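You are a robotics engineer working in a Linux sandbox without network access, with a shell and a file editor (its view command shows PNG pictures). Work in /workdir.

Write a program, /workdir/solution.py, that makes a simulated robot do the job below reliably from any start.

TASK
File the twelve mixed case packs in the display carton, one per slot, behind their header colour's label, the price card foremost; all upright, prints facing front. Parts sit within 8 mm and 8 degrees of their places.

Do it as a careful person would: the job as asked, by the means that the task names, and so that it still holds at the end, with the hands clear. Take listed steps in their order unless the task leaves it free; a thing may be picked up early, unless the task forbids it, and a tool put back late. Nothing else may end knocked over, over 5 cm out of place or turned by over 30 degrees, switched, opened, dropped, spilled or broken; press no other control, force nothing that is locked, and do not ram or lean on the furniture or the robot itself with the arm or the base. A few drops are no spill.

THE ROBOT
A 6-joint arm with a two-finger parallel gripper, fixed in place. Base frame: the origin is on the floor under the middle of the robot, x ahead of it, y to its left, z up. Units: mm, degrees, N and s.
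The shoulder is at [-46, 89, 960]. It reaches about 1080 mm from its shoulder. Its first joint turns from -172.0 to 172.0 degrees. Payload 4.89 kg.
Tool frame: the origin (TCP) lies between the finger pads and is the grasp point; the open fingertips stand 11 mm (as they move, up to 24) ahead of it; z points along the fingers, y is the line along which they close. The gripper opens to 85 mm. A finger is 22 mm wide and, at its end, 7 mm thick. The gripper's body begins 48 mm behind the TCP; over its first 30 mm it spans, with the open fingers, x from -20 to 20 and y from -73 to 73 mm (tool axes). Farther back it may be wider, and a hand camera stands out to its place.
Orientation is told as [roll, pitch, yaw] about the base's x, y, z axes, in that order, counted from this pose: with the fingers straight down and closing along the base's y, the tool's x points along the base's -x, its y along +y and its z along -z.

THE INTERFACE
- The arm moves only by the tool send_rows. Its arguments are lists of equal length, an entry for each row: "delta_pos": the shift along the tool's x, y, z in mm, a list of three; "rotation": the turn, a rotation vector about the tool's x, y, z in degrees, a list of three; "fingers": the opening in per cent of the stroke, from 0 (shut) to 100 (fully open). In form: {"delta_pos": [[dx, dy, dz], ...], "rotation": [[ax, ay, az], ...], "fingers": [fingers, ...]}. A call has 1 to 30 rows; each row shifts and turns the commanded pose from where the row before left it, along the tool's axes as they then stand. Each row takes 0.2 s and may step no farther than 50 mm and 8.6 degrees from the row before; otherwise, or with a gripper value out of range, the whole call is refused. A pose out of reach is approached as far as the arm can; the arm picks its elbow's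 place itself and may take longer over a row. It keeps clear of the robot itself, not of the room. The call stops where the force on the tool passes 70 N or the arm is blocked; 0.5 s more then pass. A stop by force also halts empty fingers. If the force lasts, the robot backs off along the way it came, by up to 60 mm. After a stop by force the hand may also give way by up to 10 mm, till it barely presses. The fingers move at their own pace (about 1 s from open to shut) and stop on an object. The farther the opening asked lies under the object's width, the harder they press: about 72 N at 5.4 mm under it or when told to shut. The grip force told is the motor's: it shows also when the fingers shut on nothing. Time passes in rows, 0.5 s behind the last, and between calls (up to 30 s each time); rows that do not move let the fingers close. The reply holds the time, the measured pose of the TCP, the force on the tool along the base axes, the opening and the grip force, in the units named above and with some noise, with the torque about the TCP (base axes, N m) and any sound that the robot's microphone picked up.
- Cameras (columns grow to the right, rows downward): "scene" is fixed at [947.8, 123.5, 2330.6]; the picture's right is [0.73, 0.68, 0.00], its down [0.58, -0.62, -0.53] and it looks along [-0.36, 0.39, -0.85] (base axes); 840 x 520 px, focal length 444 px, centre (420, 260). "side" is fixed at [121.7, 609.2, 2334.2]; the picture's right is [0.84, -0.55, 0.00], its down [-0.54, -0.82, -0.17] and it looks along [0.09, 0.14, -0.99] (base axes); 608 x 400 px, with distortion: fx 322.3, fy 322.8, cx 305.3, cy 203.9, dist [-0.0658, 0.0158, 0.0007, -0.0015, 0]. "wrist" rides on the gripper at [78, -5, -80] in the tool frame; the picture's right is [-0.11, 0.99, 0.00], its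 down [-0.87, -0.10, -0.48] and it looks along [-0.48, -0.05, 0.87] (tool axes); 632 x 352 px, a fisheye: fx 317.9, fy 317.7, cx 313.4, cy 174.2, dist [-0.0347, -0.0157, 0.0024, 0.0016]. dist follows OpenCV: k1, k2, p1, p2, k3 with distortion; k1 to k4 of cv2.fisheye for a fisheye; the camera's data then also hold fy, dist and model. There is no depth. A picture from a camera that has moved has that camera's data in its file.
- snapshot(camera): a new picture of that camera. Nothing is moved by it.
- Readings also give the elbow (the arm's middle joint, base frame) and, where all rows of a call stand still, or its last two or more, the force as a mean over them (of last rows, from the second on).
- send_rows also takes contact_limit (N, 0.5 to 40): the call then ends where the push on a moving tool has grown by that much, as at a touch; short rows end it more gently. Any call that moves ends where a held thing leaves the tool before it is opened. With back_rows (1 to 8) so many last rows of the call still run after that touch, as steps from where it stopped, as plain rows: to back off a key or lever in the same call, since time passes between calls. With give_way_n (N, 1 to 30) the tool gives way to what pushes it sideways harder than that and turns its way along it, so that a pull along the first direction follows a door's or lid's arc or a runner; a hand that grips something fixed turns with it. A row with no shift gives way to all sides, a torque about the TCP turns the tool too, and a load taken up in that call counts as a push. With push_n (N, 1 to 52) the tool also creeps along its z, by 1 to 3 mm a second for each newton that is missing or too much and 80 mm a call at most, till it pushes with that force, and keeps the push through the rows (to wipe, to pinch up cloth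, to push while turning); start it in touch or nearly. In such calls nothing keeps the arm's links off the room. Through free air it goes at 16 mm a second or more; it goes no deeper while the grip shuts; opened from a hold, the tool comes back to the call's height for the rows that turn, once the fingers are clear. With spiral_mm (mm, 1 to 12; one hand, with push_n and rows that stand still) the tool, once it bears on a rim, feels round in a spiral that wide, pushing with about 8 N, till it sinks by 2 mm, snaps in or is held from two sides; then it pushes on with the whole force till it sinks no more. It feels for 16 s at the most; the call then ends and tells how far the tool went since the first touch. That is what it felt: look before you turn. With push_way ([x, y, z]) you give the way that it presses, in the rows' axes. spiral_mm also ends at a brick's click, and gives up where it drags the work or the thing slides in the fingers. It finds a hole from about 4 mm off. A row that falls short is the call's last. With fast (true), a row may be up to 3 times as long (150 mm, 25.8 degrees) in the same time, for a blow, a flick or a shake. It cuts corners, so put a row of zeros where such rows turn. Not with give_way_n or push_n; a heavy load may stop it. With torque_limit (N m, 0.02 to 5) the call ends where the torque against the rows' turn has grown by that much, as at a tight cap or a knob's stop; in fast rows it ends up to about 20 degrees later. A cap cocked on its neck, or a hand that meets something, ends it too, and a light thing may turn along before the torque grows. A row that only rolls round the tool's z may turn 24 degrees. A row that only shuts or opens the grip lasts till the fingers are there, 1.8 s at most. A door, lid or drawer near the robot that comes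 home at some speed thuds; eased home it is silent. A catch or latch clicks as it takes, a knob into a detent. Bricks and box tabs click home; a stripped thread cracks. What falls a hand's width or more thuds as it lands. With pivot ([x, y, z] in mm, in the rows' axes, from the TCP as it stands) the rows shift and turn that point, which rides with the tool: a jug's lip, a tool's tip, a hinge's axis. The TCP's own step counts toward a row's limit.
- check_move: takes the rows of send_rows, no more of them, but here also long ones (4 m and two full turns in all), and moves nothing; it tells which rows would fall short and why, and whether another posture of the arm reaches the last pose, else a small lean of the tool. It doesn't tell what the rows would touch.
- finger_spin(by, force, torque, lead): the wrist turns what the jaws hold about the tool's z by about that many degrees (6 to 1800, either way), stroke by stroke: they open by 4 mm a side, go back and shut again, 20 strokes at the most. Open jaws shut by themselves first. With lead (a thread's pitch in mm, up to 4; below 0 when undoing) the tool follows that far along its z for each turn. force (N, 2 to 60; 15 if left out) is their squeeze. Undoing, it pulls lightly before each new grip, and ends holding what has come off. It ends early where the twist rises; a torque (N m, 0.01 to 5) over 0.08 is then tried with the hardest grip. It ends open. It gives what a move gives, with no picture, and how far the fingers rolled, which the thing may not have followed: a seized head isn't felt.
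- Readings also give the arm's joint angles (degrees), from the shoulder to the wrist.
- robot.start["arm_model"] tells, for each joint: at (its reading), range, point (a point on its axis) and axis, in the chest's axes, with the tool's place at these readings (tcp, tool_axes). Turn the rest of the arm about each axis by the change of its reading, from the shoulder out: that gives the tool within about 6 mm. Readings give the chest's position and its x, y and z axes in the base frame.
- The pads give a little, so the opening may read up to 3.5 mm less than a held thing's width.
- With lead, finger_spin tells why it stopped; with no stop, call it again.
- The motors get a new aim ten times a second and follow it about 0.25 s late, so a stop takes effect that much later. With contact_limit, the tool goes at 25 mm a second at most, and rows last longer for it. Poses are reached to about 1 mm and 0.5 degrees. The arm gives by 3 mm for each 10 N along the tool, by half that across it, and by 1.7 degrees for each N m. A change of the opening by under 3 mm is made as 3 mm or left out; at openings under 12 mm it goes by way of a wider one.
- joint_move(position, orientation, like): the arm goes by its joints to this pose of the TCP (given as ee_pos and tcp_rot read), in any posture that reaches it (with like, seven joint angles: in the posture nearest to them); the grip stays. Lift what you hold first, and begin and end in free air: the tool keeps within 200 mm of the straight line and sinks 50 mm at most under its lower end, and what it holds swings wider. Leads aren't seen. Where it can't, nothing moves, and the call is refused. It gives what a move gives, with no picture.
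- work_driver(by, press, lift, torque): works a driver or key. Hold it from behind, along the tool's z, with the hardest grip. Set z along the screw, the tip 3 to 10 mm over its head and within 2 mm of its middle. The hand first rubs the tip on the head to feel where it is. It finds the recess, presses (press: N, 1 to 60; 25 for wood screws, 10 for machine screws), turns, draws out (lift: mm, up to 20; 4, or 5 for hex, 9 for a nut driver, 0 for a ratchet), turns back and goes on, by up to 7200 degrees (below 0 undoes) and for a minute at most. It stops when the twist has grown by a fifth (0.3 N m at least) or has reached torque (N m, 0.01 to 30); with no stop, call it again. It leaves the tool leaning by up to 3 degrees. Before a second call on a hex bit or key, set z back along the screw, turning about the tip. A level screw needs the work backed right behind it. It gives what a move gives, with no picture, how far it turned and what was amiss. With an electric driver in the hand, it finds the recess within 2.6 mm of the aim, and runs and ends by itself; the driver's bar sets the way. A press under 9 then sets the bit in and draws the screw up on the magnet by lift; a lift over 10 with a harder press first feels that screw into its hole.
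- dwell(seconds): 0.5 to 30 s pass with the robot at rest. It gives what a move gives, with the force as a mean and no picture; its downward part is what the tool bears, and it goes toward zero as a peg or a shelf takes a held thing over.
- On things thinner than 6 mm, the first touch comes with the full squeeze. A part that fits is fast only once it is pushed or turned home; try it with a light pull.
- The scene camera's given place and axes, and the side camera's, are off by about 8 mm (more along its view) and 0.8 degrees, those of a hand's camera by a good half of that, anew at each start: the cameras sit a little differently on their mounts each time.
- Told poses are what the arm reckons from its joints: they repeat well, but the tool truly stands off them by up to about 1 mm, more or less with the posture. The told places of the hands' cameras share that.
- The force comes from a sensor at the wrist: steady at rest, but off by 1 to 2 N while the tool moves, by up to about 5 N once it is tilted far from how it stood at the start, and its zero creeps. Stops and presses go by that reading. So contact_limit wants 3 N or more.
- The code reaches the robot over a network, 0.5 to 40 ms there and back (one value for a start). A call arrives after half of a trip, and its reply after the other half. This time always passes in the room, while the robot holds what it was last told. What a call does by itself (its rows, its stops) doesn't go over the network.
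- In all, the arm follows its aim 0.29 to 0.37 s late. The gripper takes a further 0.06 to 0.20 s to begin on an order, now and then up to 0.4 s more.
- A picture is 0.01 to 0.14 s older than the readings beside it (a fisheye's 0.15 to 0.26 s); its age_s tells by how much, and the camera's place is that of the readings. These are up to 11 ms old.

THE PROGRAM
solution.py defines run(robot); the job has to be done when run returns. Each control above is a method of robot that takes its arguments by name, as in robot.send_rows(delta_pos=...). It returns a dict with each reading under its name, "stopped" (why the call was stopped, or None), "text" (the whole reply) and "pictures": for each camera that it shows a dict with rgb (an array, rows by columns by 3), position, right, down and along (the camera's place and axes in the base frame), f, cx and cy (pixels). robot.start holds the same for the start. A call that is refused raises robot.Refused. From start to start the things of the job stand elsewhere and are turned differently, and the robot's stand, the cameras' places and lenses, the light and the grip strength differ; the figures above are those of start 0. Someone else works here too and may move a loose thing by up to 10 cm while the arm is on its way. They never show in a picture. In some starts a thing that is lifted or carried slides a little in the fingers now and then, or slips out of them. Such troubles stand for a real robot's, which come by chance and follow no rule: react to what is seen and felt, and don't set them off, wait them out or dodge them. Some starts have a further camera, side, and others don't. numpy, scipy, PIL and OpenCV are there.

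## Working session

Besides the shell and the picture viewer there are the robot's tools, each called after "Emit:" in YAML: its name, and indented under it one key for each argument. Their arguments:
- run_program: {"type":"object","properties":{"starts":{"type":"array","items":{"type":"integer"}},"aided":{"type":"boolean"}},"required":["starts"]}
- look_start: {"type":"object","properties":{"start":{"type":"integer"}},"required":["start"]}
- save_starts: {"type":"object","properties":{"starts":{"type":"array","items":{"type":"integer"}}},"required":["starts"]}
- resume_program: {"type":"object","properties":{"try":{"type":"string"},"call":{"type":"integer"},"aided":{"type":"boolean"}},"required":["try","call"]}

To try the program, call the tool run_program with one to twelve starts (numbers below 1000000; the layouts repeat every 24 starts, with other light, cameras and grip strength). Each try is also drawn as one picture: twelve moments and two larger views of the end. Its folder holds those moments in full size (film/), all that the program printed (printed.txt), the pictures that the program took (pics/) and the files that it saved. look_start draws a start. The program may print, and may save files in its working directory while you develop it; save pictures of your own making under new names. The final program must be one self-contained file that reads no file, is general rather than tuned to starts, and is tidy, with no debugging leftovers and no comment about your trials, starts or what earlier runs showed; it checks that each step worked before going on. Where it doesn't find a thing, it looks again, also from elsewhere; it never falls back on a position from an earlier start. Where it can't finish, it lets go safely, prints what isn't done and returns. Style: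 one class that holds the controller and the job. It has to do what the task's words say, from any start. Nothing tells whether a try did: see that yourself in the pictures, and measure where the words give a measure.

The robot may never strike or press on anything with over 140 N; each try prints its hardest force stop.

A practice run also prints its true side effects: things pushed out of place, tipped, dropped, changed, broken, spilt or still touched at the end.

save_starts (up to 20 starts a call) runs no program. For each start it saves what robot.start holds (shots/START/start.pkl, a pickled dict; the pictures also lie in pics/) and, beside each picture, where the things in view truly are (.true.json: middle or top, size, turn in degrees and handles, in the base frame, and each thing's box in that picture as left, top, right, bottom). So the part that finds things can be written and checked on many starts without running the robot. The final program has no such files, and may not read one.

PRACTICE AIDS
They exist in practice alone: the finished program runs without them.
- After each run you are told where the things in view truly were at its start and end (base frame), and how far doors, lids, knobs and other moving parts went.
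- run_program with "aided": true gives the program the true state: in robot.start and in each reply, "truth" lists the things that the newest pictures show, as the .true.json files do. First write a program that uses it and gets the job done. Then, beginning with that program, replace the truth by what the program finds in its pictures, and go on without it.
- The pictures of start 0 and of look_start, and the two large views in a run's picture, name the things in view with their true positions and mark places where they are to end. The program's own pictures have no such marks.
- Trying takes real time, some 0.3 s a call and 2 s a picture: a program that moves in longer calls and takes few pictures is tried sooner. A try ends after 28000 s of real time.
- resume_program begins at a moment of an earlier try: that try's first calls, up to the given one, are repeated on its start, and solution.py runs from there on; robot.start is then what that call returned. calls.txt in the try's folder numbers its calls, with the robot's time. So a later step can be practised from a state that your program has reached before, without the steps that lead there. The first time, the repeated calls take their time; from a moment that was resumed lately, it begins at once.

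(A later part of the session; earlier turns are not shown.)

```bash
cd /workdir && cat src/a_head.py src/b_arm.py src/c_cam.py
```

```text
"""Files twelve case packs and the price card in the display carton.

The cartons are loose, so the hand camera measures them anew before every grasp and every
insertion, by fitting a model of their edges to the picture. A carton's frame has its origin
on the counter under its middle, x to the right as seen from its front, and y to its back.
Lengths of the goods are nominal: they are multiplied by the scale that the survey measures.
A tool pose is [x, y, z, yaw, lean, tilt]: lean is across the pads, tilt is along them.
"""
from types import SimpleNamespace

import cv2
import numpy as np
from scipy.optimize import least_squares
from scipy.spatial.transform import Rotation

UP = np.array([0.0, 0.0, 1.0])
FINGERS_DOWN = np.diag([-1.0, 1.0, -1.0])
STROKE = 85.0
REACH_MARGIN = 10.0
GOOD_FIT = 0.5

FLOOR, RIB_TOP, WALL_TOP, POCKET_TOP = 5.0, 53.0, 57.0, 32.0
PACK = np.array([101.5, 12.0, 234.0])
CARD = np.array([199.0, 3.0, 90.0])
PACK_GRIP, CARD_GRIP = 221.0, 90.0
HEADER = (198.0, 226.0)
COLUMNS = (-108.0, 0.0, 108.0)
ROWS = (55.5, 23.5, -8.5, -40.5)
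CARD_ROW = -66.0
DELIVERY_SLOTS = (-85.0, -51.0, -17.0, 17.0, 51.0, 85.0)
DELIVERY_ROW, POCKET_ROW = 17.5, -66.3
HUES = {"yellow": 55.0, "teal": 188.0, "pink": 318.0}


def frame(yaw):
    """Rows: the x, y and z axes of an upright frame turned by yaw."""
    c, s = np.cos(np.radians(yaw)), np.sin(np.radians(yaw))
    return np.array([[c, s, 0.0], [-s, c, 0.0], [0.0, 0.0, 1.0]])


def wrap(angle):
    return (angle + 180.0) % 360.0 - 180.0


def tool_axes(pose):
    """Columns: the tool's axes in the base frame."""
    turn = Rotation.from_euler("ZXY", [pose[3], pose[4], -pose[5]], degrees=True)
    return turn.as_matrix() @ FINGERS_DOWN


def lattice(xs, ys, zs):
    return np.stack(np.meshgrid(xs, ys, zs, indexing="ij"), -1).reshape(-1, 3).astype(float)


def edge_points(strips):
    """Samples the edges of cardboard strips, given as (axis across, from, to, height, spans).

    Returns the points, the directions towards their strips' bright tops, and which strips are thin.
    """
    points, inward, thin = [], [], []
    for axis, low, high, z, spans in strips:
        for offset, sign in ((low, 1.0), (high, -1.0)):
            for start, end in spans if offset is not None else ():
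                count = max(1, round((end - start) / (7.0 if axis else 4.0)))
                for along in start + (np.arange(count) + 0.5) * (end - start) / count:
                    points.append([along, offset, z] if axis else [offset, along, z])
                    inward.append(sign * np.eye(3)[axis])
                    thin.append(int(None not in (low, high) and high - low < 4.0))
    return np.array(points), np.array(inward), np.array(thin)


def display_edges():
    bays = [(x - 45.0, x + 45.0) for x in COLUMNS]
    gaps = [(y - 6.0, y + 6.0) for y in ROWS]
    card_gap = [(CARD_ROW - 1.0, CARD_ROW + 1.0)]
    strips = [(0, x - 1.6, x + 1.6, WALL_TOP, [(-72, 72)]) for x in (-162.5, 162.5)]
    strips += [(1, y - 1.6, y + 1.6, WALL_TOP, [(-156, 156)]) for y in (-78.6, 77.6)]
    strips += [(0, x - 1.6, x + 1.6, RIB_TOP + 2.0, gaps) for x in (-54.0, 54.0)]
    strips += [(1, y + 9.6, y + 22.4, RIB_TOP, bays) for y in ROWS[1:]]
    strips += [(1, -61.0, -50.0, RIB_TOP, bays), (1, 65.1, None, RIB_TOP, bays),
               (1, None, -70.9, RIB_TOP, [(-92, 92)]),
               (0, None, -101.2, RIB_TOP, card_gap), (0, 101.2, None, RIB_TOP, card_gap)]
    return edge_points(strips)


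def delivery_edges():
    strips = [(0, x - 1.6, x + 1.6, WALL_TOP, [(-33, 67)]) for x in (-108.0, 108.0)]
    strips += [(1, y - 1.6, y + 1.6, WALL_TOP, [(-105, 105)]) for y in (-36.9, 71.9)]
    strips += [(0, x + 9.4, x + 24.6, RIB_TOP, [(-33, 63)]) for x in DELIVERY_SLOTS[:-1]]
    strips += [(0, x - 4.6, x + 4.6, RIB_TOP, [(-33, 63)]) for x in (-99.0, 99.0)]
    strips += [(1, y - 1.7, y + 1.7, POCKET_TOP, [(-100, 100)]) for y in (-71.7, -60.9)]
    return edge_points(strips)


class Filer:
    """The arm's controller and the filing job."""

    def __init__(self, robot):
        self.robot = robot
        self.reading = robot.start
        self.pose = np.zeros(6)
        self.note(robot.start)
        self.opening = STROKE
        self.arm = self.arm_lengths(robot.start)
        picture = robot.start["pictures"]["wrist"]
        axes = tool_axes(self.pose)
        self.eye = (picture["position"] - self.pose[:3]) @ axes
        self.squint = np.degrees(np.arcsin(-(picture["along"] @ axes)[0]))
        self.mount_error = np.zeros(6)
        self.bloom = np.array([0.1, 0.3])
        self.scale = 1.0
        self.display = None
        self.deliveries = []
        self.held = None

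    # ---------------------------------------------------------------- the arm

    @staticmethod
    def arm_lengths(start):
        model = start["arm_model"]
        point, axis = np.array(model["point"]), np.array(model["axis"])

        def link(a, b):
            return np.linalg.norm(np.cross(point[b] - point[a], axis[1]))

        hand = (np.array(model["tcp"]) - point[5]) @ axis[6]
        return SimpleNamespace(
            root=point[0] + start["chest position"], length=link(1, 3) + link(3, 4),
            offset=(point[5] - point[0]) @ axis[1], wrist=(point[5] - point[6]) @ axis[5],
            hand=hand)

    def reaches(self, pose):
        fingers = tool_axes(pose)[:, 2]
        wrist = pose[:3] - self.arm.hand * fingers - self.arm.root
        swing = np.arctan2(wrist[1], wrist[0]) - np.arcsin(self.arm.offset / np.hypot(*wrist[:2]))
        normal = np.array([-np.sin(swing), np.cos(swing), 0.0])
        back = np.cross(normal, fingers)
        end = wrist + self.arm.wrist * back / np.linalg.norm(back) - self.arm.offset * normal
        return np.linalg.norm(end) <= self.arm.length - REACH_MARGIN

    def note(self, reading):
        """Takes over a reply's pose; the yaw stays continuous, which keeps the wrist unwound."""
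        self.reading = reading
        turn = Rotation.from_euler("xyz", reading["tcp_rot"], degrees=True)
        yaw, lean, tilt = turn.as_euler("ZXY", degrees=True)
        yaw = self.pose[3] + wrap(yaw - self.pose[3])
        self.pose = np.array([*reading["ee_pos"], yaw, lean, -tilt])

    def move(self, *poses, step=40.0, settle=3, **limits):
        """Goes through the poses in straight lines. False if the move was stopped."""
        shifts, turns, here = [], [], self.pose
        for goal in poses:
            way = goal - here
            count = int(max(np.linalg.norm(way[:3]) / step, np.abs(way[3:]).sum() / 8.0)) + 1
            for _ in range(count):
                axes, here = tool_axes(here), here + way / count
                shifts.append((way[:3] @ axes / count).tolist())
                turn = Rotation.from_matrix(axes.T @ tool_axes(here))
                turns.append(turn.as_rotvec(degrees=True).tolist())
        shifts += [[0.0] * 3] * settle
        turns += [[0.0] * 3] * settle
        for first in range(0, len(shifts), 30):
            rows = slice(first, first + 30)
            self.note(self.robot.send_rows(
                delta_pos=shifts[rows], rotation=turns[rows],
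                fingers=[100.0 * self.opening / STROKE] * len(shifts[rows]), **limits))
            if self.reading["stopped"]:
                return False
        return True

    def shifted(self, shift, pose=None):
        return (self.pose if pose is None else pose) + np.r_[shift, 0.0, 0.0, 0.0]

    def trim(self, pose, point=(0.0, 0.0, 0.0)):
        """Corrects what a move left over, for a point given in the tool frame."""
        goal = pose[:3] + tool_axes(pose) @ point
        for _ in range(3):
            miss = goal - self.pose[:3] - tool_axes(self.pose) @ point
            if np.abs(pose - self.pose)[3:].max() > 0.35:
                self.move(pose, settle=2)
            elif np.hypot(*miss[:2]) > 0.45:
                self.move(self.shifted(miss), settle=2)
            else:
                break

    def set_fingers(self, opening):
        self.opening = opening
        self.move(settle=2)

    def clear_height(self):
        """The TCP's height at which the empty hand passes over standing packs."""
        return self.display.place[2] + (FLOOR + PACK[2]) * self.scale + 42.0

    def rise(self):
        goal = self.shifted(UP * (self.clear_height() - self.pose[2]))
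        if goal[2] > self.pose[2] + 5.0:
            self.move(goal, step=30.0, settle=0)

    def viewpoint(self, eye, target, yaw):
        """A reachable pose over the packs, with the camera near eye and facing the target."""
        eye = np.array(eye, float)
        while True:
            sight = frame(yaw) @ (target - eye)
            tilt = np.degrees(np.arctan2(sight[0], -sight[2])) - self.squint
            pose = np.array([0.0, 0.0, 0.0, yaw, 0.0, np.clip(tilt, -25.0, 30.0)])
            pose[:3] = eye - tool_axes(pose) @ self.eye
            pose[2] = max(pose[2], self.clear_height())
            if self.reaches(pose):
                return pose
            eye[:2] *= 0.99

    # ---------------------------------------------------------------- pictures

    @staticmethod
    def develop(picture):
        """A picture with its colour cast taken out, and its camera's data."""
        rgb = picture["rgb"].astype(np.float32) + 1.0
        sample = rgb[::3, ::3].reshape(-1, 3)
        sample = sample[(sample.min(1) > 70) & (sample.max(1) < 245)]
        gain = np.ones(3, np.float32)
        for limit in (1.4, 1.2):
            grey = sample[(sample * gain).max(1) < limit * (sample * gain).min(1)]
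            if len(grey) > 200:
                gain = np.median(grey.mean(1, keepdims=True) / grey, axis=0)
        rgb = cv2.GaussianBlur(rgb * gain, (0, 0), 0.5)
        axes = Rotation.from_matrix(np.array([picture[k] for k in ("right", "down", "along")]).T)
        return SimpleNamespace(
            rgb=rgb, position=np.array(picture["position"], float), axes=axes.as_matrix(),
            focal=np.array([picture["f"], picture.get("fy", picture["f"])]),
            centre=np.array([picture["cx"], picture["cy"]]),
            fisheye=picture.get("model") == "fisheye", dist=picture.get("dist", np.zeros(5)))

    def look(self, pose=None, camera="wrist"):
        if pose is not None and not self.move(pose):
            raise RuntimeError("the arm was stopped on its way to a viewpoint")
        view = self.develop(self.robot.snapshot(camera=camera)["pictures"][camera])
        view.hand = self.hand_boxes()
        return view

    def camera(self, view):
        """The camera's place and axes, corrected for its mount."""
        turn = cv2.Rodrigues(np.radians(self.mount_error[3:]))[0]
        return view.position + view.axes @ self.mount_error[:3], view.axes @ turn

    def project(self, view, points):
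        position, axes = self.camera(view)
        ray = (points - position) @ axes
        off_axis = np.hypot(ray[..., 0], ray[..., 1]) + 1e-9
        angle = np.minimum(np.arctan2(off_axis, ray[..., 2]), 1.3)
        k = view.dist
        if view.fisheye:
            radius = angle * np.polyval([k[3], k[2], k[1], k[0], 1.0], angle ** 2)
        else:
            radius = np.tan(angle) * np.polyval([k[4], k[1], k[0], 1.0], np.tan(angle) ** 2)
        return ray[..., :2] * (radius / off_axis)[..., None] * view.focal + view.centre

    @staticmethod
    def sample(image, pixels, method=cv2.INTER_LINEAR):
        grid = pixels.reshape(len(pixels), -1, 2).astype(np.float32)
        return cv2.remap(image, grid, None, method).reshape(pixels.shape[:-1] + image.shape[2:])

    @staticmethod
    def in_picture(view, pixels):
        size = np.array(view.rgb.shape[1::-1])
        inside = (pixels > 4).all(-1) & (pixels < size - 5).all(-1)
        if view.fisheye:
            inside &= np.linalg.norm((pixels - view.centre) / view.focal, axis=-1) < 1.0
        return inside

    @staticmethod
    def hsv(rgb):
        flat = cv2.cvtColor(np.maximum(rgb, 0.0).reshape(-1, 1, 3), cv2.COLOR_RGB2HSV)
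        return np.moveaxis(flat.reshape(rgb.shape), -1, 0)

    def is_cardboard(self, rgb):
        """Brown, or so bright that the picture's clipping has bleached it."""
        hue, saturation, value = self.hsv(rgb)
        brown = (np.abs(hue - 37.0) < 16.0) & (saturation > 0.12) & (value > 25)
        bleached = (value > 232) & ((np.abs(hue - 50.0) < 25.0) | (saturation < 0.12))
        return (brown | bleached) & (saturation < 0.72)

    def has_colour(self, rgb, colour):
        hue, saturation, value = self.hsv(rgb)
        spread, least = (9.0, 0.6) if colour == "yellow" else (17.0, 0.5)
        return (np.abs(wrap(hue - HUES[colour])) < spread) & (saturation > least) & (value > 60)
```

```bash
cd /workdir && cat src/d_carton.py src/e_survey.py
```

```text
    # ---------------------------------------------------------------- cartons

    @staticmethod
    def new_carton(name, edges, place, pack_slots, card_row):
        """A carton at place [x, y, z, yaw], with its slots; the last one is the card's."""
        carton = SimpleNamespace(name=name, edges=edges, place=np.array(place, float))
        layout = [(x, y, turn, PACK) for x, y, turn in pack_slots] + [(0.0, card_row, 0.0, CARD)]
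        carton.slots = [SimpleNamespace(carton=carton, x=x, y=y, turn=turn, size=size,
                                        full=False, colour=None) for x, y, turn, size in layout]
        return carton

    def on_carton(self, carton, points):
        return carton.place[:3] + self.scale * np.asarray(points, float) @ frame(carton.place[3])

    @staticmethod
    def slot_yaw(slot):
        return slot.carton.place[3] + slot.turn

    def in_slot(self, slot, points=(0.0, 0.0, 0.0)):
        """Places points of a thing (along, across, up from the middle of its foot) in a slot."""
        foot = self.on_carton(slot.carton, [slot.x, slot.y, FLOOR])
        return foot + self.scale * np.asarray(points, float) @ frame(self.slot_yaw(slot))

    def standing(self):
        return [s for carton in [self.display, *self.deliveries] for s in carton.slots if s.full]

    def visible(self, view, points, ignore=None):
        """Which points are in the picture and hidden neither by goods nor by the fingers."""
        boxes = [(self.in_slot(slot, UP * slot.size[2] / 2), frame(self.slot_yaw(slot)),
                  self.scale * slot.size / 2 + [0.0, 0.015 * slot.size[2], 0.0])
                 for slot in self.standing() if slot is not ignore]
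        boxes += view.hand
        eye = self.camera(view)[0]
        seen = self.in_picture(view, self.project(view, points))
        for middle, axes, half in boxes:
            start, way = (points - middle) @ axes.T, (eye - points) @ axes.T + 1e-9
            near, far = (-half - start) / way, (half - start) / way
            enter, leave = np.minimum(near, far).max(1), np.maximum(near, far).min(1)
            seen &= np.maximum(enter, 0.0) >= np.minimum(leave, 1.0)
        return seen

    def hand_boxes(self):
        """The fingers and what they hold, each as (middle, axes, half size)."""
        axes, gap = tool_axes(self.pose).T, self.reading["grip_width"] / 2
        tip = 24.0 - 13.0 * (2 * gap / STROKE) ** 2
        boxes = [(self.pose[:3] + np.array([0.0, side * (gap + half[1]), tip - back]) @ axes, axes,
                  np.array(half)) for side in (-1, 1)
                 for back, half in ((19.0, [12.0, 6.0, 20.0]), (65.0, [20.0, 20.0, 33.0]))]
        if self.held is not None:
            half = self.scale * self.held.size / 2
            own = self.held.axes @ axes
            boxes.append((self.pose[:3] + self.held.foot @ axes + half[2] * own[2], own, half))
        return boxes

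    def match_edges(self, view, carton, width):
        """Finds the carton's edges within width pixels of where its place puts them."""
        seen = self.visible(view, self.on_carton(carton, carton.edges[0]))
        if seen.sum() < 20:
            return None
        points, inward, thin = (part[seen] for part in carton.edges)
        pixels, ahead, inside = (self.project(view, self.on_carton(carton, points + shift))
                                 for shift in (0.0, np.cross(UP, inward), inward))
        along = (ahead - pixels) / np.linalg.norm(ahead - pixels, axis=1, keepdims=True)
        normal = along[:, ::-1] * [-1.0, 1.0]
        normal *= np.sign((normal * (inside - pixels)).sum(1, keepdims=True))
        offsets = np.arange(-width - 1.0, width + 1.01, 0.25)
        line = pixels[:, None] + offsets[:, None] * normal[:, None]
        profile = sum(self.sample(view.rgb, line + k * along[:, None], cv2.INTER_CUBIC)
                      for k in (-1.0, 0.0, 1.0)) / 3.0
        light = profile @ [0.35, 0.6, 0.05]
        slope = light[:, 4:] - light[:, :-4]
        before, peak, after = slope[:, :-2], slope[:, 1:-1], slope[:, 2:]
        merit = peak * (peak > before) * (peak >= after) * self.is_cardboard(profile[:, 6:])
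        merit *= np.exp(-0.5 * (offsets[3:-3] / width) ** 2)
        best = np.arange(len(points)), merit.argmax(1)
        bend = np.minimum((before - 2 * peak + after)[best], -1e-6)
        shift = offsets[3:-3][best[1]] + 0.125 * (before - after)[best] / bend
        found = merit[best] > 6.0
        return SimpleNamespace(view=view, carton=carton, points=points[found], normal=normal[found],
                               pixels=(pixels + shift[:, None] * normal)[found],
                               thin=thin[found], found=found, crosswise=inward[:, 0] != 0)

    def misfit(self, match):
        """In pixels, less the bloom by which blur widens a bright strip."""
        pixels = self.project(match.view, self.on_carton(match.carton, match.points))
        return ((pixels - match.pixels) * match.normal).sum(1) - self.bloom[match.thin]

    def fit_carton(self, view, carton, free=(0, 1, 3)):
        """Pulls the carton's place onto the picture. Returns the share of edges that agree."""
        free = list(free)
        for width in (4.0, 2.5, 1.5):
            match = self.match_edges(view, carton, width)
            if match is None:
                return 0.0
            start = carton.place[free]

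            def residuals(change):
                carton.place[free] = start + change
                return np.r_[self.misfit(match), 0.05 * change]

            residuals(least_squares(residuals, np.zeros(len(free)), loss="cauchy",
                                    f_scale=width / 4.0, max_nfev=15).x)
        agree = np.zeros(len(match.found))
        agree[match.found] = np.abs(self.misfit(match)) < 0.7
        shares = [agree[kind].sum() / (kind.sum() + 4.0)
                  for kind in (match.crosswise, ~match.crosswise)]
        return float(np.sqrt(shares[0] * shares[1]))

    def search_carton(self, view, carton, radius, turn, heights=(0.0,)):
        """Tries all places around the present one and keeps the one that fits best."""
        cell, origin = 2.5, carton.place.copy()
        points, inward, _ = carton.edges
        seen = self.visible(view, self.on_carton(carton, points))
        chosen = np.flatnonzero(seen if seen.sum() > 60 and len(heights) == 1 else seen | True)
        chosen = chosen[::1 + len(chosen) // 200]
        points, inward = points[chosen], inward[chosen]
        across = np.abs(inward).argmax(1)
        weights = 1.0 / (np.bincount(across, minlength=2)[across] + 20.0)
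        levels = np.where(points[:, 2] > POCKET_TOP, (RIB_TOP + WALL_TOP) / 2, POCKET_TOP)
        cells = np.round(points[:, :2] / cell).astype(int)
        border, half = np.abs(cells).max(0) + 1, int(radius / cell)
        xs, ys = (cell * np.arange(-half - b, half + b + 1) for b in border)
        bright = np.sqrt(view.rgb[..., 0]) * self.is_cardboard(view.rgb)
        guesses = []
        for height in heights:
            for yaw in np.arange(-turn, turn + 1.0, 2.5):
                carton.place = origin + [0.0, 0.0, height, yaw]
                slopes = {}
                for level in set(levels):
                    plane = lattice(xs, ys, level).reshape(len(xs), len(ys), 3)
                    top = self.sample(bright, self.project(view, self.on_carton(carton, plane)))
                    slopes[level] = np.tanh(np.gradient(cv2.GaussianBlur(top, (0, 0), 0.7)))
                score = np.zeros((2 * half + 1,) * 2, np.float32)
                for (i, j), level, axis, weight in zip(cells + border, levels, across,
                                                       weights * inward.sum(1)):
                    score += float(weight) * slopes[level][axis, i:i + len(score), j:j + len(score)]
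                for _ in range(3):
                    i, j = np.unravel_index(score.argmax(), score.shape)
                    middle = self.on_carton(carton, [cell * (i - half), cell * (j - half), 0.0])
                    guesses.append((score[i, j], np.r_[middle, carton.place[3]]))
                    score[max(i - 2, 0):i + 3, max(j - 2, 0):j + 3] = -np.inf
        guesses.sort(key=lambda guess: -guess[0])
        fits = []
        for carton.place in [origin.copy()] + [place for _, place in guesses[:10]]:
            quality = self.fit_carton(view, carton, (0, 1, 3) if len(heights) == 1 else range(4))
            unmoved = np.abs(carton.place - origin).max() < 5.0
            fits.append((quality + 0.1 * unmoved, quality, carton.place))
        _, quality, place = max(fits, key=lambda fit: fit[0])
        carton.place = place if quality >= GOOD_FIT else origin
        return quality

    def locate(self, view, carton):
        """Updates the carton's place from a picture. False if it isn't seen well enough."""
        return self.search_carton(view, carton, 130.0, 35.0) >= GOOD_FIT

    # ---------------------------------------------------------------- survey

    def likely_bearing(self):
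        """The direction, within reach, in which the fixed cameras see all header colours."""
        bearings = np.arange(-180.0, 180.0)
        rays = np.array([frame(bearing)[0] for bearing in bearings])
        ring = rays[:, None] * np.arange(450.0, 980.0, 4.0)[:, None] + UP * self.arm.root[2]
        votes = np.zeros(len(bearings))
        for name, picture in self.robot.start["pictures"].items():
            if name != "wrist":
                view = self.develop(picture)
                blur = 40.0 * view.focal[0] / np.linalg.norm(view.position - self.arm.root)
                mix = np.min([cv2.GaussianBlur(np.float32(self.has_colour(view.rgb, colour)),
                                               (0, 0), blur) for colour in HUES], axis=0)
                votes += self.sample(mix, self.project(view, ring)).sum(1)
        window = np.exp(-0.5 * (wrap(bearings[:, None] - bearings) / 40.0) ** 2)
        return bearings[(np.sqrt(votes) @ window).argmax()]

    def find_display(self):
        """Looks down from high above, in the likeliest direction first."""
        height = max(self.pose[2], self.arm.root[2] + 200.0)
        self.move(self.shifted(UP * (height - self.pose[2])), settle=0)
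        first = self.likely_bearing()
        for swing, radius in ((0, 580), (-25, 580), (25, 580), (0, 680), (-55, 520), (55, 520)):
            bearing = np.clip(first + swing, -150.0, 150.0)
            outward = frame(bearing)[0]
            start = np.degrees(np.arctan2(self.pose[1], self.pose[0]))
            arc = [np.r_[radius * frame(b)[0] + UP * height, b, 0.0, 24.0 - self.squint]
                   for b in np.linspace(start, bearing, 2 + int(abs(bearing - start) / 30.0))[1:]]
            self.move(*arc)
            place = np.r_[(radius + 160.0) * outward + UP * (height - 410.0), bearing - 90.0]
            self.display = self.new_carton("display carton", display_edges(), place,
                                           [(x, y, 0.0) for y in ROWS for x in COLUMNS], CARD_ROW)
            heights = np.arange(-75.0, 76.0, 25.0)
            if self.search_carton(self.look(), self.display, 280.0, 45.0, heights) >= GOOD_FIT:
                return
        raise RuntimeError("the display carton was not found")

    def view_of(self, carton, eye, target, turn=0.0):
        """Looks at a carton; eye and target are in its frame, turn counts from straight on."""
        return self.look(self.viewpoint(self.on_carton(carton, eye), self.on_carton(carton, target),
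                                        carton.place[3] + 90.0 + turn))

    def calibrate(self):
        """Finds the camera's mounting error, the counter's height and the scale of the goods."""
        display, views, matches = self.display, [], []
        for eye, turn in (([0, -40, 340], 0), ([-130, -30, 350], -90), ([-170, -190, 320], -40),
                          ([130, -30, 350], 90), ([170, -190, 320], 40), ([0, -290, 310], 0)):
            view = self.view_of(display, eye, [0.0, 10.0, WALL_TOP], turn)
            if self.search_carton(view, display, 60.0, 5.0, (-20.0, 0.0, 20.0)) >= GOOD_FIT:
                views.append(view)
                matches.append(self.match_edges(view, display, 1.5))
        if len(views) < 5:
            return None
        for width in (2.0, 1.5, 1.5):
            start = np.r_[self.mount_error, display.place, 100.0 * self.scale, self.bloom]

            def residuals(change):
                values = start + change
                self.mount_error, display.place = values[:6], values[6:10]
                self.scale, self.bloom = values[10] / 100.0, values[11:]
                prior = self.mount_error / [5.0, 5.0, 10.0, 0.5, 0.5, 0.5]
                return np.concatenate([prior] + [self.misfit(match) for match in matches])

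            residuals(least_squares(residuals, 0.0 * start, loss="soft_l1", f_scale=0.3).x)
            worst = max(np.median(np.abs(self.misfit(match))) for match in matches)
            if worst > 0.8:
                return None
            matches = [self.match_edges(view, display, width) for view in views]
        return views

    def colour_shares(self, views, points, ignore=None):
        """For each header colour, the share of the visible points that show it."""
        rgb = np.concatenate([self.sample(view.rgb, self.project(view, points))
                              [self.visible(view, points, ignore)] for view in views])
        return {c: self.has_colour(rgb, c).mean() if len(rgb) else 0.0 for c in HUES}

    def read_labels(self, views):
        """Gives each column the colour of the label on the display's front."""
        for x in COLUMNS:
            label = lattice(x + np.arange(-40.0, 41.0, 4.0), -80.0, np.arange(12.0, 46.0, 3.0))
            shares = self.colour_shares(views[-1:], self.on_carton(self.display, label))
            for slot in self.display.slots[:-1]:
                if slot.x == x:
                    slot.colour = max(shares, key=shares.get)
        return {slot.colour for slot in self.display.slots[:-1]} == set(HUES)

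    def find_carton(self, carton):
        """Looks for a carton from in front, and again from either side and from farther off."""
        for x, y, z in ((0, -130, 370), (-90, -170, 370), (90, -170, 370), (0, -250, 430)):
            view = self.view_of(carton, [x, y, z], [x, 0.0, WALL_TOP])
            if self.search_carton(view, carton, 170.0, 40.0) >= GOOD_FIT:
                return view
        raise RuntimeError(f"the {carton.name} was not found")

    def fresh_view(self, carton, eye, target, turn=0.0):
        """A picture from the given side, with the carton's place measured in it."""
        for attempt in range(4):
            before = carton.place.copy()
            view = self.view_of(carton, np.add(eye, [0.0, -15.0 * attempt, 0.0]), target, turn)
            if not self.locate(view, carton):
                self.find_carton(carton)
            elif np.abs(carton.place - before).max() < 15.0:
                return view
        raise RuntimeError(f"the {carton.name} could not be measured")

    def card_share(self, view, slot):
        """How much of the card's red heading is seen over a slot."""
        heading = self.in_slot(slot, lattice(np.arange(-96.0, 97.0, 3.0), -1.5, np.arange(52.0, 88.0, 3.0)))
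        rgb = self.sample(view.rgb, self.project(view, heading))[self.visible(view, heading, slot)]
        hue, saturation, _ = self.hsv(rgb)
        return np.mean((np.abs(wrap(hue)) < 16.0) & (saturation > 0.4))

    def survey(self):
        for _ in range(3):
            self.mount_error, self.scale = np.zeros(6), 1.0
            self.find_display()
            views = self.calibrate()
            if views and self.read_labels(views):
                break
        else:
            raise RuntimeError("the display carton could not be measured")
        for side in (-1.0, 1.0):
            place = np.r_[self.on_carton(self.display, [310.0 * side, 0, 0]), self.display.place[3]]
            slots = [(side * x, DELIVERY_ROW, 90.0) for x in DELIVERY_SLOTS]
            carton = self.new_carton("delivery carton", delivery_edges(), place, slots, POCKET_ROW)
            for slot in carton.slots:
                slot.full = True
            self.deliveries.append(carton)
            self.find_carton(carton)
            pocket = carton.slots[-1]
            view = self.fresh_view(carton, [0.0, -280.0, 320.0], [0.0, -20.0, 90.0])
            pocket.full = self.card_share(view, pocket) > 0.3
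```

```bash
cd /workdir && cat src/f_job.py src/z_end.py; cat debug.py; cat build.sh; cat trace.txt; cat off.py ed.py sheet.py
```

```text
    # ---------------------------------------------------------------- handling

    def read_pack(self, view, slot):
        """The header's colour (None if no pack is there) and whether the print faces the camera."""
        header = lattice(np.arange(-42.0, 43.0, 3.0), 0.0, np.arange(*HEADER, 2.0))
        shares = self.colour_shares([view], self.in_slot(slot, header), slot)
        colour = max(shares, key=shares.get)
        face = self.in_slot(slot, lattice(np.arange(-28.0, 29.0, 2.0), 0.0, np.arange(90.0, 165.0, 2.0)))
        rgb = self.sample(view.rgb, self.project(view, face))[self.visible(view, face, slot)]
        _, saturation, _ = self.hsv(rgb)
        printed = np.mean((saturation > 0.2) & ~self.is_cardboard(rgb))
        return colour if shares[colour] > 0.3 else None, printed

    def inspect(self, slot):
        """Reads a pack from the emptied end of its carton."""
        side = np.sign(slot.carton.slots[0].x)
        view = self.fresh_view(slot.carton, [slot.x + 170.0 * side, -115.0, 345.0],
                               [slot.x, slot.y, 130.0], 50.0 * side)
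        colour, printed = self.read_pack(view, slot)
        return colour, side if printed > 0.35 else -side

    def grasp(self, slot, yaw, along=0.0):
        """Takes what stands in the slot by its top edge, along from the middle."""
        is_pack = slot.size is PACK
        height = PACK_GRIP if is_pack else CARD_GRIP
        for aside in (0.0, 2.5, -2.5, 5.0, -5.0):
            self.opening = 34.0 * self.scale - 7.0 if is_pack else 18.0
            x = slot.x if slot.turn else slot.x + along
            self.fresh_view(slot.carton, [x, slot.y - 80.0, 350.0], [x, slot.y + 10.0, WALL_TOP])
            pose = np.r_[self.in_slot(slot, [along, aside, height]), self.slot_yaw(slot) + yaw, 0, 0]
            while not self.reaches(self.shifted(UP * (WALL_TOP + 8.0) * self.scale, pose)):
                pose[5] += 1.0
                if pose[5] > 30.0:
                    return False
            above = self.shifted(UP * 42.0, pose)
            self.move(self.shifted(UP * (self.clear_height() - pose[2]), pose), settle=0)
            if self.move(above, **({} if is_pack else {"contact_limit": 4.0})):
                self.trim(above)
                if self.move(pose, contact_limit=4.0, settle=1):
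                    axes, tilt = tool_axes(self.pose), self.pose[5]
                    foot = (self.in_slot(slot) - self.pose[:3]) @ axes * [1.0, 0.0, 1.0]
                    self.set_fingers(0.0)
                    if self.is_holding():
                        own = frame(0.0) @ tool_axes([0, 0, 0, 0, 0, tilt])
                        self.held = SimpleNamespace(size=slot.size, foot=foot, axes=own, tilt=tilt)
                        slot.full = False
                        self.held.view = self.look()
                        return True
                    self.set_fingers(20.0)
            self.rise()
        return False

    def is_holding(self):
        return 0.8 < self.reading["grip_width"] < 6.0

    def holding_pose(self, foot, yaw):
        """The pose that has the held thing's foot at a point; it leans only as reach demands."""
        inward = np.sign(frame(yaw)[1] @ foot)
        for lean in np.arange(0.0, 15.0, 0.5):
            pose = np.array([0.0, 0.0, 0.0, yaw, inward * lean, self.held.tilt])
            pose[:3] = foot - tool_axes(pose) @ self.held.foot
            if self.reaches(pose):
                break
        return pose

    def carry(self, source, target, turn):
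        display, yaw = self.display, self.pose[3]
        low, high = WALL_TOP + 8.0, CARD[2] + 14.0
        lift = high if source.carton.slots[-1].full else low
        if not self.move(self.shifted(UP * lift * self.scale), step=20.0):
            return False
        self.look()
        corners = np.concatenate([self.in_slot(slot, lattice([-51, 51], [-12, 12], 0))
                                  for slot in self.standing() + [source]
                                  if (slot.carton is display or slot.carton is source.carton) and slot.size is PACK])
        back = frame(display.place[3])[1]
        lane = (corners @ back).min() - 72.0 * self.scale
        height = high if display.slots[-1].full else low
        start, end = self.in_slot(source, UP * lift), self.in_slot(target, UP * height)
        front = -frame(source.carton.place[3])[1]
        out = start + front * (lane - start @ back) / (front @ back)
        final = self.slot_yaw(target) + turn
        route = [(out, yaw), (np.r_[out[:2], max(out[2], end[2])], yaw), (end + back * (lane - end @ back), final),
                 (end, final), (self.in_slot(target, UP * low), final)]
        return self.move(*(self.holding_pose(*stop) for stop in route))

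    def insert(self, slot, turn):
        for along, across in ((0, 0), (0, 0), (1.5, 0), (-1.5, 0), (0, 2), (0, -2), (3, 0), (-3, 0)):
            self.locate(self.look(), slot.carton)
            over, home = (self.holding_pose(self.in_slot(slot, [along, across, z]), self.slot_yaw(slot) + turn)
                          for z in (WALL_TOP + 2.0, -0.5))
            self.move(over)
            self.trim(over, self.held.foot)
            self.move(self.pose + home - over, contact_limit=4.0, settle=0)
            foot = self.pose[:3] + tool_axes(self.pose) @ self.held.foot
            if not self.is_holding():
                return False
            if (foot - self.in_slot(slot))[2] < 20.0:
                return True
            self.move(self.shifted(UP * 12.0))
        return False

    def release(self):
        self.set_fingers(16.0)
        self.held = None
        self.rise()
        self.opening = STROKE

    # ---------------------------------------------------------------- the job

    def file_card(self):
        pocket = next(c.slots[-1] for c in self.deliveries if c.slots[-1].full)
        side = np.sign(pocket.carton.slots[0].x)
        nearest = max([side * slot.x for slot in pocket.carton.slots[:-1] if slot.full], default=-99)
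        target = self.display.slots[-1]
        if not (self.grasp(pocket, 0.0, side * max(0.0, nearest + 48.0)) and self.carry(pocket, target, 0.0)
                and self.insert(target, 0.0)):
            raise RuntimeError("card")
        target.full = True
        self.release()
        self.card_share(self.fresh_view(self.display, [0.0, -280.0, 320.0], [0.0, -20.0, 90.0]), target)

    def run(self):
        self.survey()
        while True:
            waiting = [[slot for slot in carton.slots[:-1] if slot.full] for carton in self.deliveries]
            with_card = [w for w, c in zip(waiting, self.deliveries) if c.slots[-1].full]
            if with_card and len(with_card[0]) <= 2:
                self.file_card()
                continue
            queue = with_card[0] if with_card else max(waiting, key=len)
            if not queue:
                break
            source = queue[0]
            colour, facing = self.inspect(source)
            target = next(s for s in self.display.slots if s.colour == colour and not s.full)
            if with_card and target.y < 0:
                self.file_card()
                continue
            turn = 0.0 if facing > 0 else 180.0
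            if not (self.grasp(source, 0.0) and self.carry(source, target, turn) and self.insert(target, turn)):
                raise RuntimeError("pack")
            target.full = True
            self.release()
            view = self.fresh_view(self.display, [target.x, target.y - 190.0, 345.0], [target.x, target.y, 120.0])
            self.read_pack(view, target)


def run(robot):
    Filer(robot).run()

# ======== development wrapper ========
import pickle, sys, copy, time as _time, traceback
np.set_printoptions(precision=2, suppress=True, linewidth=200)
class Dbg(Filer):
    def __init__(s, robot):
        s.log=open('log.txt','w'); s.recs=[]; s.truth=robot.start.get('truth',[]); s.ncall=0; s.flags=[]
        class P:
            def __getattr__(_, n):
                f=getattr(robot,n)
                if n in('start','Refused'): return f
                def g(**k):
                    r=f(**k); s.ncall+=1; s.hook(n,k,r); return r
                return g
        super().__init__(P())
    def say(s,*a): print(*a,file=s.log,flush=True)
    def where(s):
        return '>'.join(f.name for f in traceback.extract_stack()[:-1] if hasattr(Filer,f.name) and f.name not in('run','move','look','view_of'))
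    def hook(s,n,k,r):
        if 'truth' in r: s.truth=r['truth']
        if n=='snapshot':
            st={a:b for a,b in s.__dict__.items() if a in('pose','mount_error','bloom','scale','display','deliveries','held','opening')}
            st=copy.deepcopy(st,{id(getattr(s.held,'view',s)):None}); st['reading']={a:b for a,b in s.reading.items() if a not in('pictures','truth')}
            s.recs.append(dict(tag=s.where(),pictures=r['pictures'],truth=r.get('truth'),state=st,call=s.ncall))
            s.say(f'#{s.ncall} pic {len(s.recs)-1}',s.where())
            if s.held is not None and s.truth:
                R=tool_axes(s.pose); h=s.held; mid=h.foot+h.axes[2]*h.size[2]*s.scale/2
                T=[t for t in s.truth if ('topped case' if h.size[2]>100 else 'price') in t['name']]
                if T:
                    t=min(T,key=lambda t:np.linalg.norm(t['centre']-s.pose[:3]-R@mid))
                    e=h.axes@((t['centre']-s.pose[:3])@R-mid)
                    s.say('   held err',e.round(1),'tilt',t['tilt'],'yaw',round(wrap(t['yaw']-s.pose[3])))
                    if np.abs(e).max()>3: s.flags.append(f'held#{s.ncall}')
        elif 'ee_pos' in r:
            known=('time','mean force','ee_pos','tcp_rot','wrist_force','ft_torque','grip_width','grasp_force','joint angles','elbow','chest position','chest axes',"joints allow a turn about the tool's z of")
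            ex=[l[:70 if 'as much' in l else 200] for l in r['text'].split('\n') if l.split(':')[0] not in known]
            if any('as much' not in l and 'so far' not in l for l in ex): s.flags.append(f'text#{s.ncall}')
            s.say(f'  #{s.ncall} mv',s.where().split('>')[-1],r['time'],r['ee_pos'],r['tcp_rot'],r['wrist_force'],r['grip_width'],ex or '')
    def cerr(s,c):
        T=[t for t in s.truth if t['name']==c.name and np.hypot(*(t['centre']-c.place[:3])[:2])<250]
        if not T: return ''
        t=T[0]; return 'err',np.r_[frame(c.place[3])@(c.place[:3]-[*t['centre'][:2],t['foot_top_z'][0]]),c.place[3]-t['yaw']].round(1)
    def fit_carton(s,v,c,*a):
        q=super().fit_carton(v,c,*a); s.qs=getattr(s,'qs',[])+[(round(q,2),c.place.copy())]; return q
    def search_carton(s,v,c,*a,**k):
        b=c.place.copy(); n=len(getattr(s,'qs',[])); q=super().search_carton(v,c,*a,**k); s.say('   search',c.name[:3],round(q,2),'moved',(c.place-b).round(1),*s.cerr(c),'2nd',max([0]+[x for x,p in s.qs[n:] if abs(p-c.place).max()>5])); return q
    def locate(s,v,c,*a,**k):
        s.qs=[]; b=c.place.copy(); ok=super().locate(v,c,*a,**k)
        if not ok or np.abs(c.place-b).max()>6: s.flags.append(f'locate#{s.ncall}')
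        return ok
    def calibrate(s):
        r=super().calibrate(); s.say('CAL',bool(r),s.mount_error,s.scale,s.display.place,*s.cerr(s.display),[t['size'] for t in s.truth if 'display' in t['name']],[round(float(np.median(abs(s.misfit(s.match_edges(v,s.display,1.5))))),2) for v in r or []]); return r
    def colour_shares(s,*a,**k):
        r=super().colour_shares(*a,**k); s.say('   shares',s.where().split('>')[-3:-2],{a:round(float(b),2) for a,b in r.items()}); return r
def _trace(name):
    def f(s,*a,**k):
        r=getattr(Filer,name)(s,*a,**k); s.say('   ->',name,[(x.x,x.y,x.colour) for x in a if hasattr(x,'full')],r if not isinstance(r,SimpleNamespace) else 'obj'); return r
    setattr(Dbg,name,f)
for _n in TRACE:
    if hasattr(Filer,_n): _trace(_n)
def verdict(d):
    d.truth=sum((d.robot.snapshot(camera=c).get('truth') or [] for c in ('scene',)),[])
    if not d.truth or d.display is None: return ''
    D=d.display.place; bad=[]; used=set(); worst=0
    for t in d.truth:
        if 'topped case' in t['name'] or 'price' in t['name']:
            S=[s for s in d.display.slots if (s.colour or 'price') in t['name']]
            s=min(S,key=lambda s:np.linalg.norm(d.in_slot(s,UP*s.size[2]/2)-t['centre']))
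            e=np.linalg.norm(d.in_slot(s,UP*s.size[2]/2)-t['centre'])
            if e>7 or abs(wrap(t['yaw']-D[3]))>6 or t['tilt']>6 or id(s) in used: bad.append((t['name'][:5],round(e),round(wrap(t['yaw']-D[3])),t['tilt']))
            else: used.add(id(s)); worst=max(worst,e)
    return f'VERDICT {"OK" if len(used)==13 else "BAD"} {len(used)} worst {worst:.1f} {bad[:4]}'
def run(robot):
    d=Dbg(robot); v=''
    try:
        d.run(); v=verdict(d)
    except Exception:
        v=traceback.format_exc(); d.say(v); v=v[-150:]
        d.robot.dwell(seconds=1)
        for c in ('wrist','scene','side'): d.robot.snapshot(camera=c)
    d.say(v,d.flags); print(v,d.flags[:12])
    pickle.dump(dict(start=robot.start,recs=d.recs),open('recs.pkl','wb'))
#!/bin/bash
cd /workdir; cat src/*.py > core.py
if [ "$1" = final ]; then cp core.py solution.py; else (cat core.py; echo "TRACE=$(cat trace.txt)"; cat debug.py) > solution.py; fi
python3 -c "import solution"
['likely_bearing','read_pack','card_share','grasp','carry','insert']
import pickle,copy,numpy as np,cv2,glob,sys
from types import SimpleNamespace
from core import *
from sheet import sheet
np.set_printoptions(precision=2, suppress=True, linewidth=200)
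def load(run):
    D=pickle.load(open(run+'/recs.pkl','rb')); return D['start'],D['recs']
def at(start,rec):
    f=Filer(SimpleNamespace(start=start)); f.__dict__.update(copy.deepcopy(rec['state']))
    cam=list(rec['pictures'])[0]
    f.robot.snapshot=lambda camera:rec
    return f,f.look(camera=cam)
def bgr(v): return np.clip(v.rgb[...,::-1],0,255).astype(np.uint8).copy()
def overlay(f,v,k=2):
    im=cv2.resize(bgr(v),None,fx=k,fy=k,interpolation=cv2.INTER_CUBIC)
    for c in [f.display,*f.deliveries]:
        P=f.on_carton(c,c.edges[0]);P=P[f.visible(v,P)];m=f.match_edges(v,c,1.5)
        if m is None: continue
        ok=np.zeros(len(P),bool);ok[m.found]=abs(f.misfit(m))<.7
        for p,o in zip(f.project(v,P),ok): cv2.circle(im,tuple(((p+.5)*k).astype(int)),1,(0,255,0) if o else (0,0,255),-1)
    return im[::-1,::-1].copy()
def sub(f,a,b,n=1):
    p='/workdir/'+(f if f.endswith('.py') else f'src/{f}.py');s=open(p).read()
    assert s.count(a)>=1 and (n==0 or s.count(a)==n),(f,s.count(a),a[:60])
    open(p,'w').write(s.replace(a,b))
def func(f,name,new):
    import re
    p=f'/workdir/src/{f}.py';s=open(p).read()
    m=re.search(r'^( *)def '+name+r'\(',s,re.M);ind=m.group(1)
    e=re.search(r'^'+ind+r'(def |@|# ---|class )',s[m.end():],re.M)
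    end=m.end()+e.start() if e else len(s)
    open(p,'w').write(s[:m.start()]+(new.strip('\n')+('\n\n' if ind else '\n\n\n') if new else '')+s[end:])
import sys,cv2,numpy as np,glob,os
def sheet(files,out,cols=3,scale=1.0):
    ims=[]
    for f in files:
        im=cv2.imread(f) if isinstance(f,str) else f.copy()
        im=cv2.resize(im,None,fx=scale,fy=scale,interpolation=cv2.INTER_CUBIC)
        if isinstance(f,str): cv2.putText(im,os.path.basename(f)[:3],(5,20),0,0.6,(0,255,0),2)
        ims.append(im)
    h=max(i.shape[0] for i in ims);w=max(i.shape[1] for i in ims)
    ims=[cv2.copyMakeBorder(i,0,h-i.shape[0],0,w-i.shape[1],0) for i in ims]
    while len(ims)%cols: ims.append(np.zeros_like(ims[0]))
    cv2.imwrite(out,np.vstack([np.hstack(ims[k:k+cols]) for k in range(0,len(ims),cols)]))
if __name__=='__main__':
    d=sys.argv[1];fs=sorted(glob.glob(d+'/pics/*_wrist.png'),key=lambda f:int(os.path.basename(f).split('_')[0]))
    idx=eval(sys.argv[2]); sheet([fs[i] for i in idx],'tmp/s.png',int(sys.argv[3]),float(sys.argv[4]))
```

```bash
cd /workdir && ls runs runs/008_start18 && tail -25 runs/008_start18/log.txt | cut -c1-220; grep -n "read_pack\|shares" runs/008_start18/log.txt | cut -c1-200
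```

```text
runs:
002_start1
004_start3
005_start1
006_start1
006_start17
006_start3
007_start17
007_start18
007_start23
007_start4
008_start18
008_start4

runs/008_start18:
calls.txt
film
film.png
log.txt
pics
printed.txt
recs.pkl
solution.py
#140 pic 39 file_card>fresh_view
   search dis 0.89 moved [-0.1 -0.2  0.  -0. ] err [ 0.8  1.2 -0.  -0.2] 2nd 0.61
   -> card_share [(0.0, -66.0, None)] 0.5128205128205128
  #141 mv fresh_view 252.2 [296.2, 600.5, 1017.5] [0.0, -18.7, 80.2] [-1.2, -0.9, 1.1] 85.1 
#142 pic 40 inspect>fresh_view
   search del 0.58 moved [1.8 0.5 0.  0.1] err [ 0.5  1.1 -0.   0.4] 2nd 0.47
   shares ['inspect'] {'yellow': 0.0, 'teal': 0.0, 'pink': 0.26}
   -> read_pack [(85.0, 17.5, None)] (None, np.float64(0.8475499092558983))
Traceback (most recent call last):
  File "solution.py", line 802, in run
    d.run(); v=verdict(d)
    ~~~~~^^
  File "solution.py", line 711, in run
    target = next(s for s in self.display.slots if s.colour == colour and not s.full)
StopIteration

  #143 mv  254.0 [296.2, 600.5, 1017.6] [0.0, -18.7, 80.2] [-1.3, -0.9, 1.0] 85.1 
#144 pic 41 
#145 pic 42 
#146 pic 43 
   ~~~~~^^
  File "solution.py", line 711, in run
    target = next(s for s in self.display.slots if s.colour == colour and not s.full)
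StopIteration
 ['locate#19']
25:   shares ['survey'] {'yellow': 1.0, 'teal': 0.0, 'pink': 0.0}
26:   shares ['survey'] {'yellow': 0.0, 'teal': 0.0, 'pink': 0.68}
27:   shares ['survey'] {'yellow': 0.0, 'teal': 0.7, 'pink': 0.0}
45:   shares ['inspect'] {'yellow': 0.0, 'teal': 0.04, 'pink': 0.79}
46:   -> read_pack [(-85.0, 17.5, None)] ('pink', np.float64(0.8765880217785844))
76:   shares [] {'yellow': 0.0, 'teal': 0.0, 'pink': 0.78}
77:   -> read_pack [(0.0, 55.5, 'pink')] ('pink', np.float64(0.8838475499092558))
81:   shares ['inspect'] {'yellow': 0.0, 'teal': 0.8, 'pink': 0.0}
82:   -> read_pack [(-51.0, 17.5, None)] ('teal', np.float64(0.7713248638838476))
115:   shares [] {'yellow': 0.0, 'teal': 0.81, 'pink': 0.0}
116:   -> read_pack [(108.0, 55.5, 'teal')] ('teal', np.float64(0.8557168784029038))
120:   shares ['inspect'] {'yellow': 0.05, 'teal': 0.73, 'pink': 0.0}
121:   -> read_pack [(-17.0, 17.5, None)] ('teal', np.float64(0.7704174228675136))
154:   shares [] {'yellow': 0.0, 'teal': 0.83, 'pink': 0.0}
155:   -> read_pack [(108.0, 23.5, 'teal')] ('teal', np.float64(0.8493647912885662))
159:   shares ['inspect'] {'yellow': 0.81, 'teal': 0.0, 'pink': 0.0}
160:   -> read_pack [(17.0, 17.5, None)] ('yellow', np.float64(0.705989110707804))
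193:   shares [] {'yellow': 0.82, 'teal': 0.0, 'pink': 0.0}
194:   -> read_pack [(-108.0, 55.5, 'yellow')] ('yellow', np.float64(0.7912885662431942))
228:   shares ['inspect'] {'yellow': 0.0, 'teal': 0.0, 'pink': 0.26}
229:   -> read_pack [(85.0, 17.5, None)] (None, np.float64(0.8475499092558983))
```

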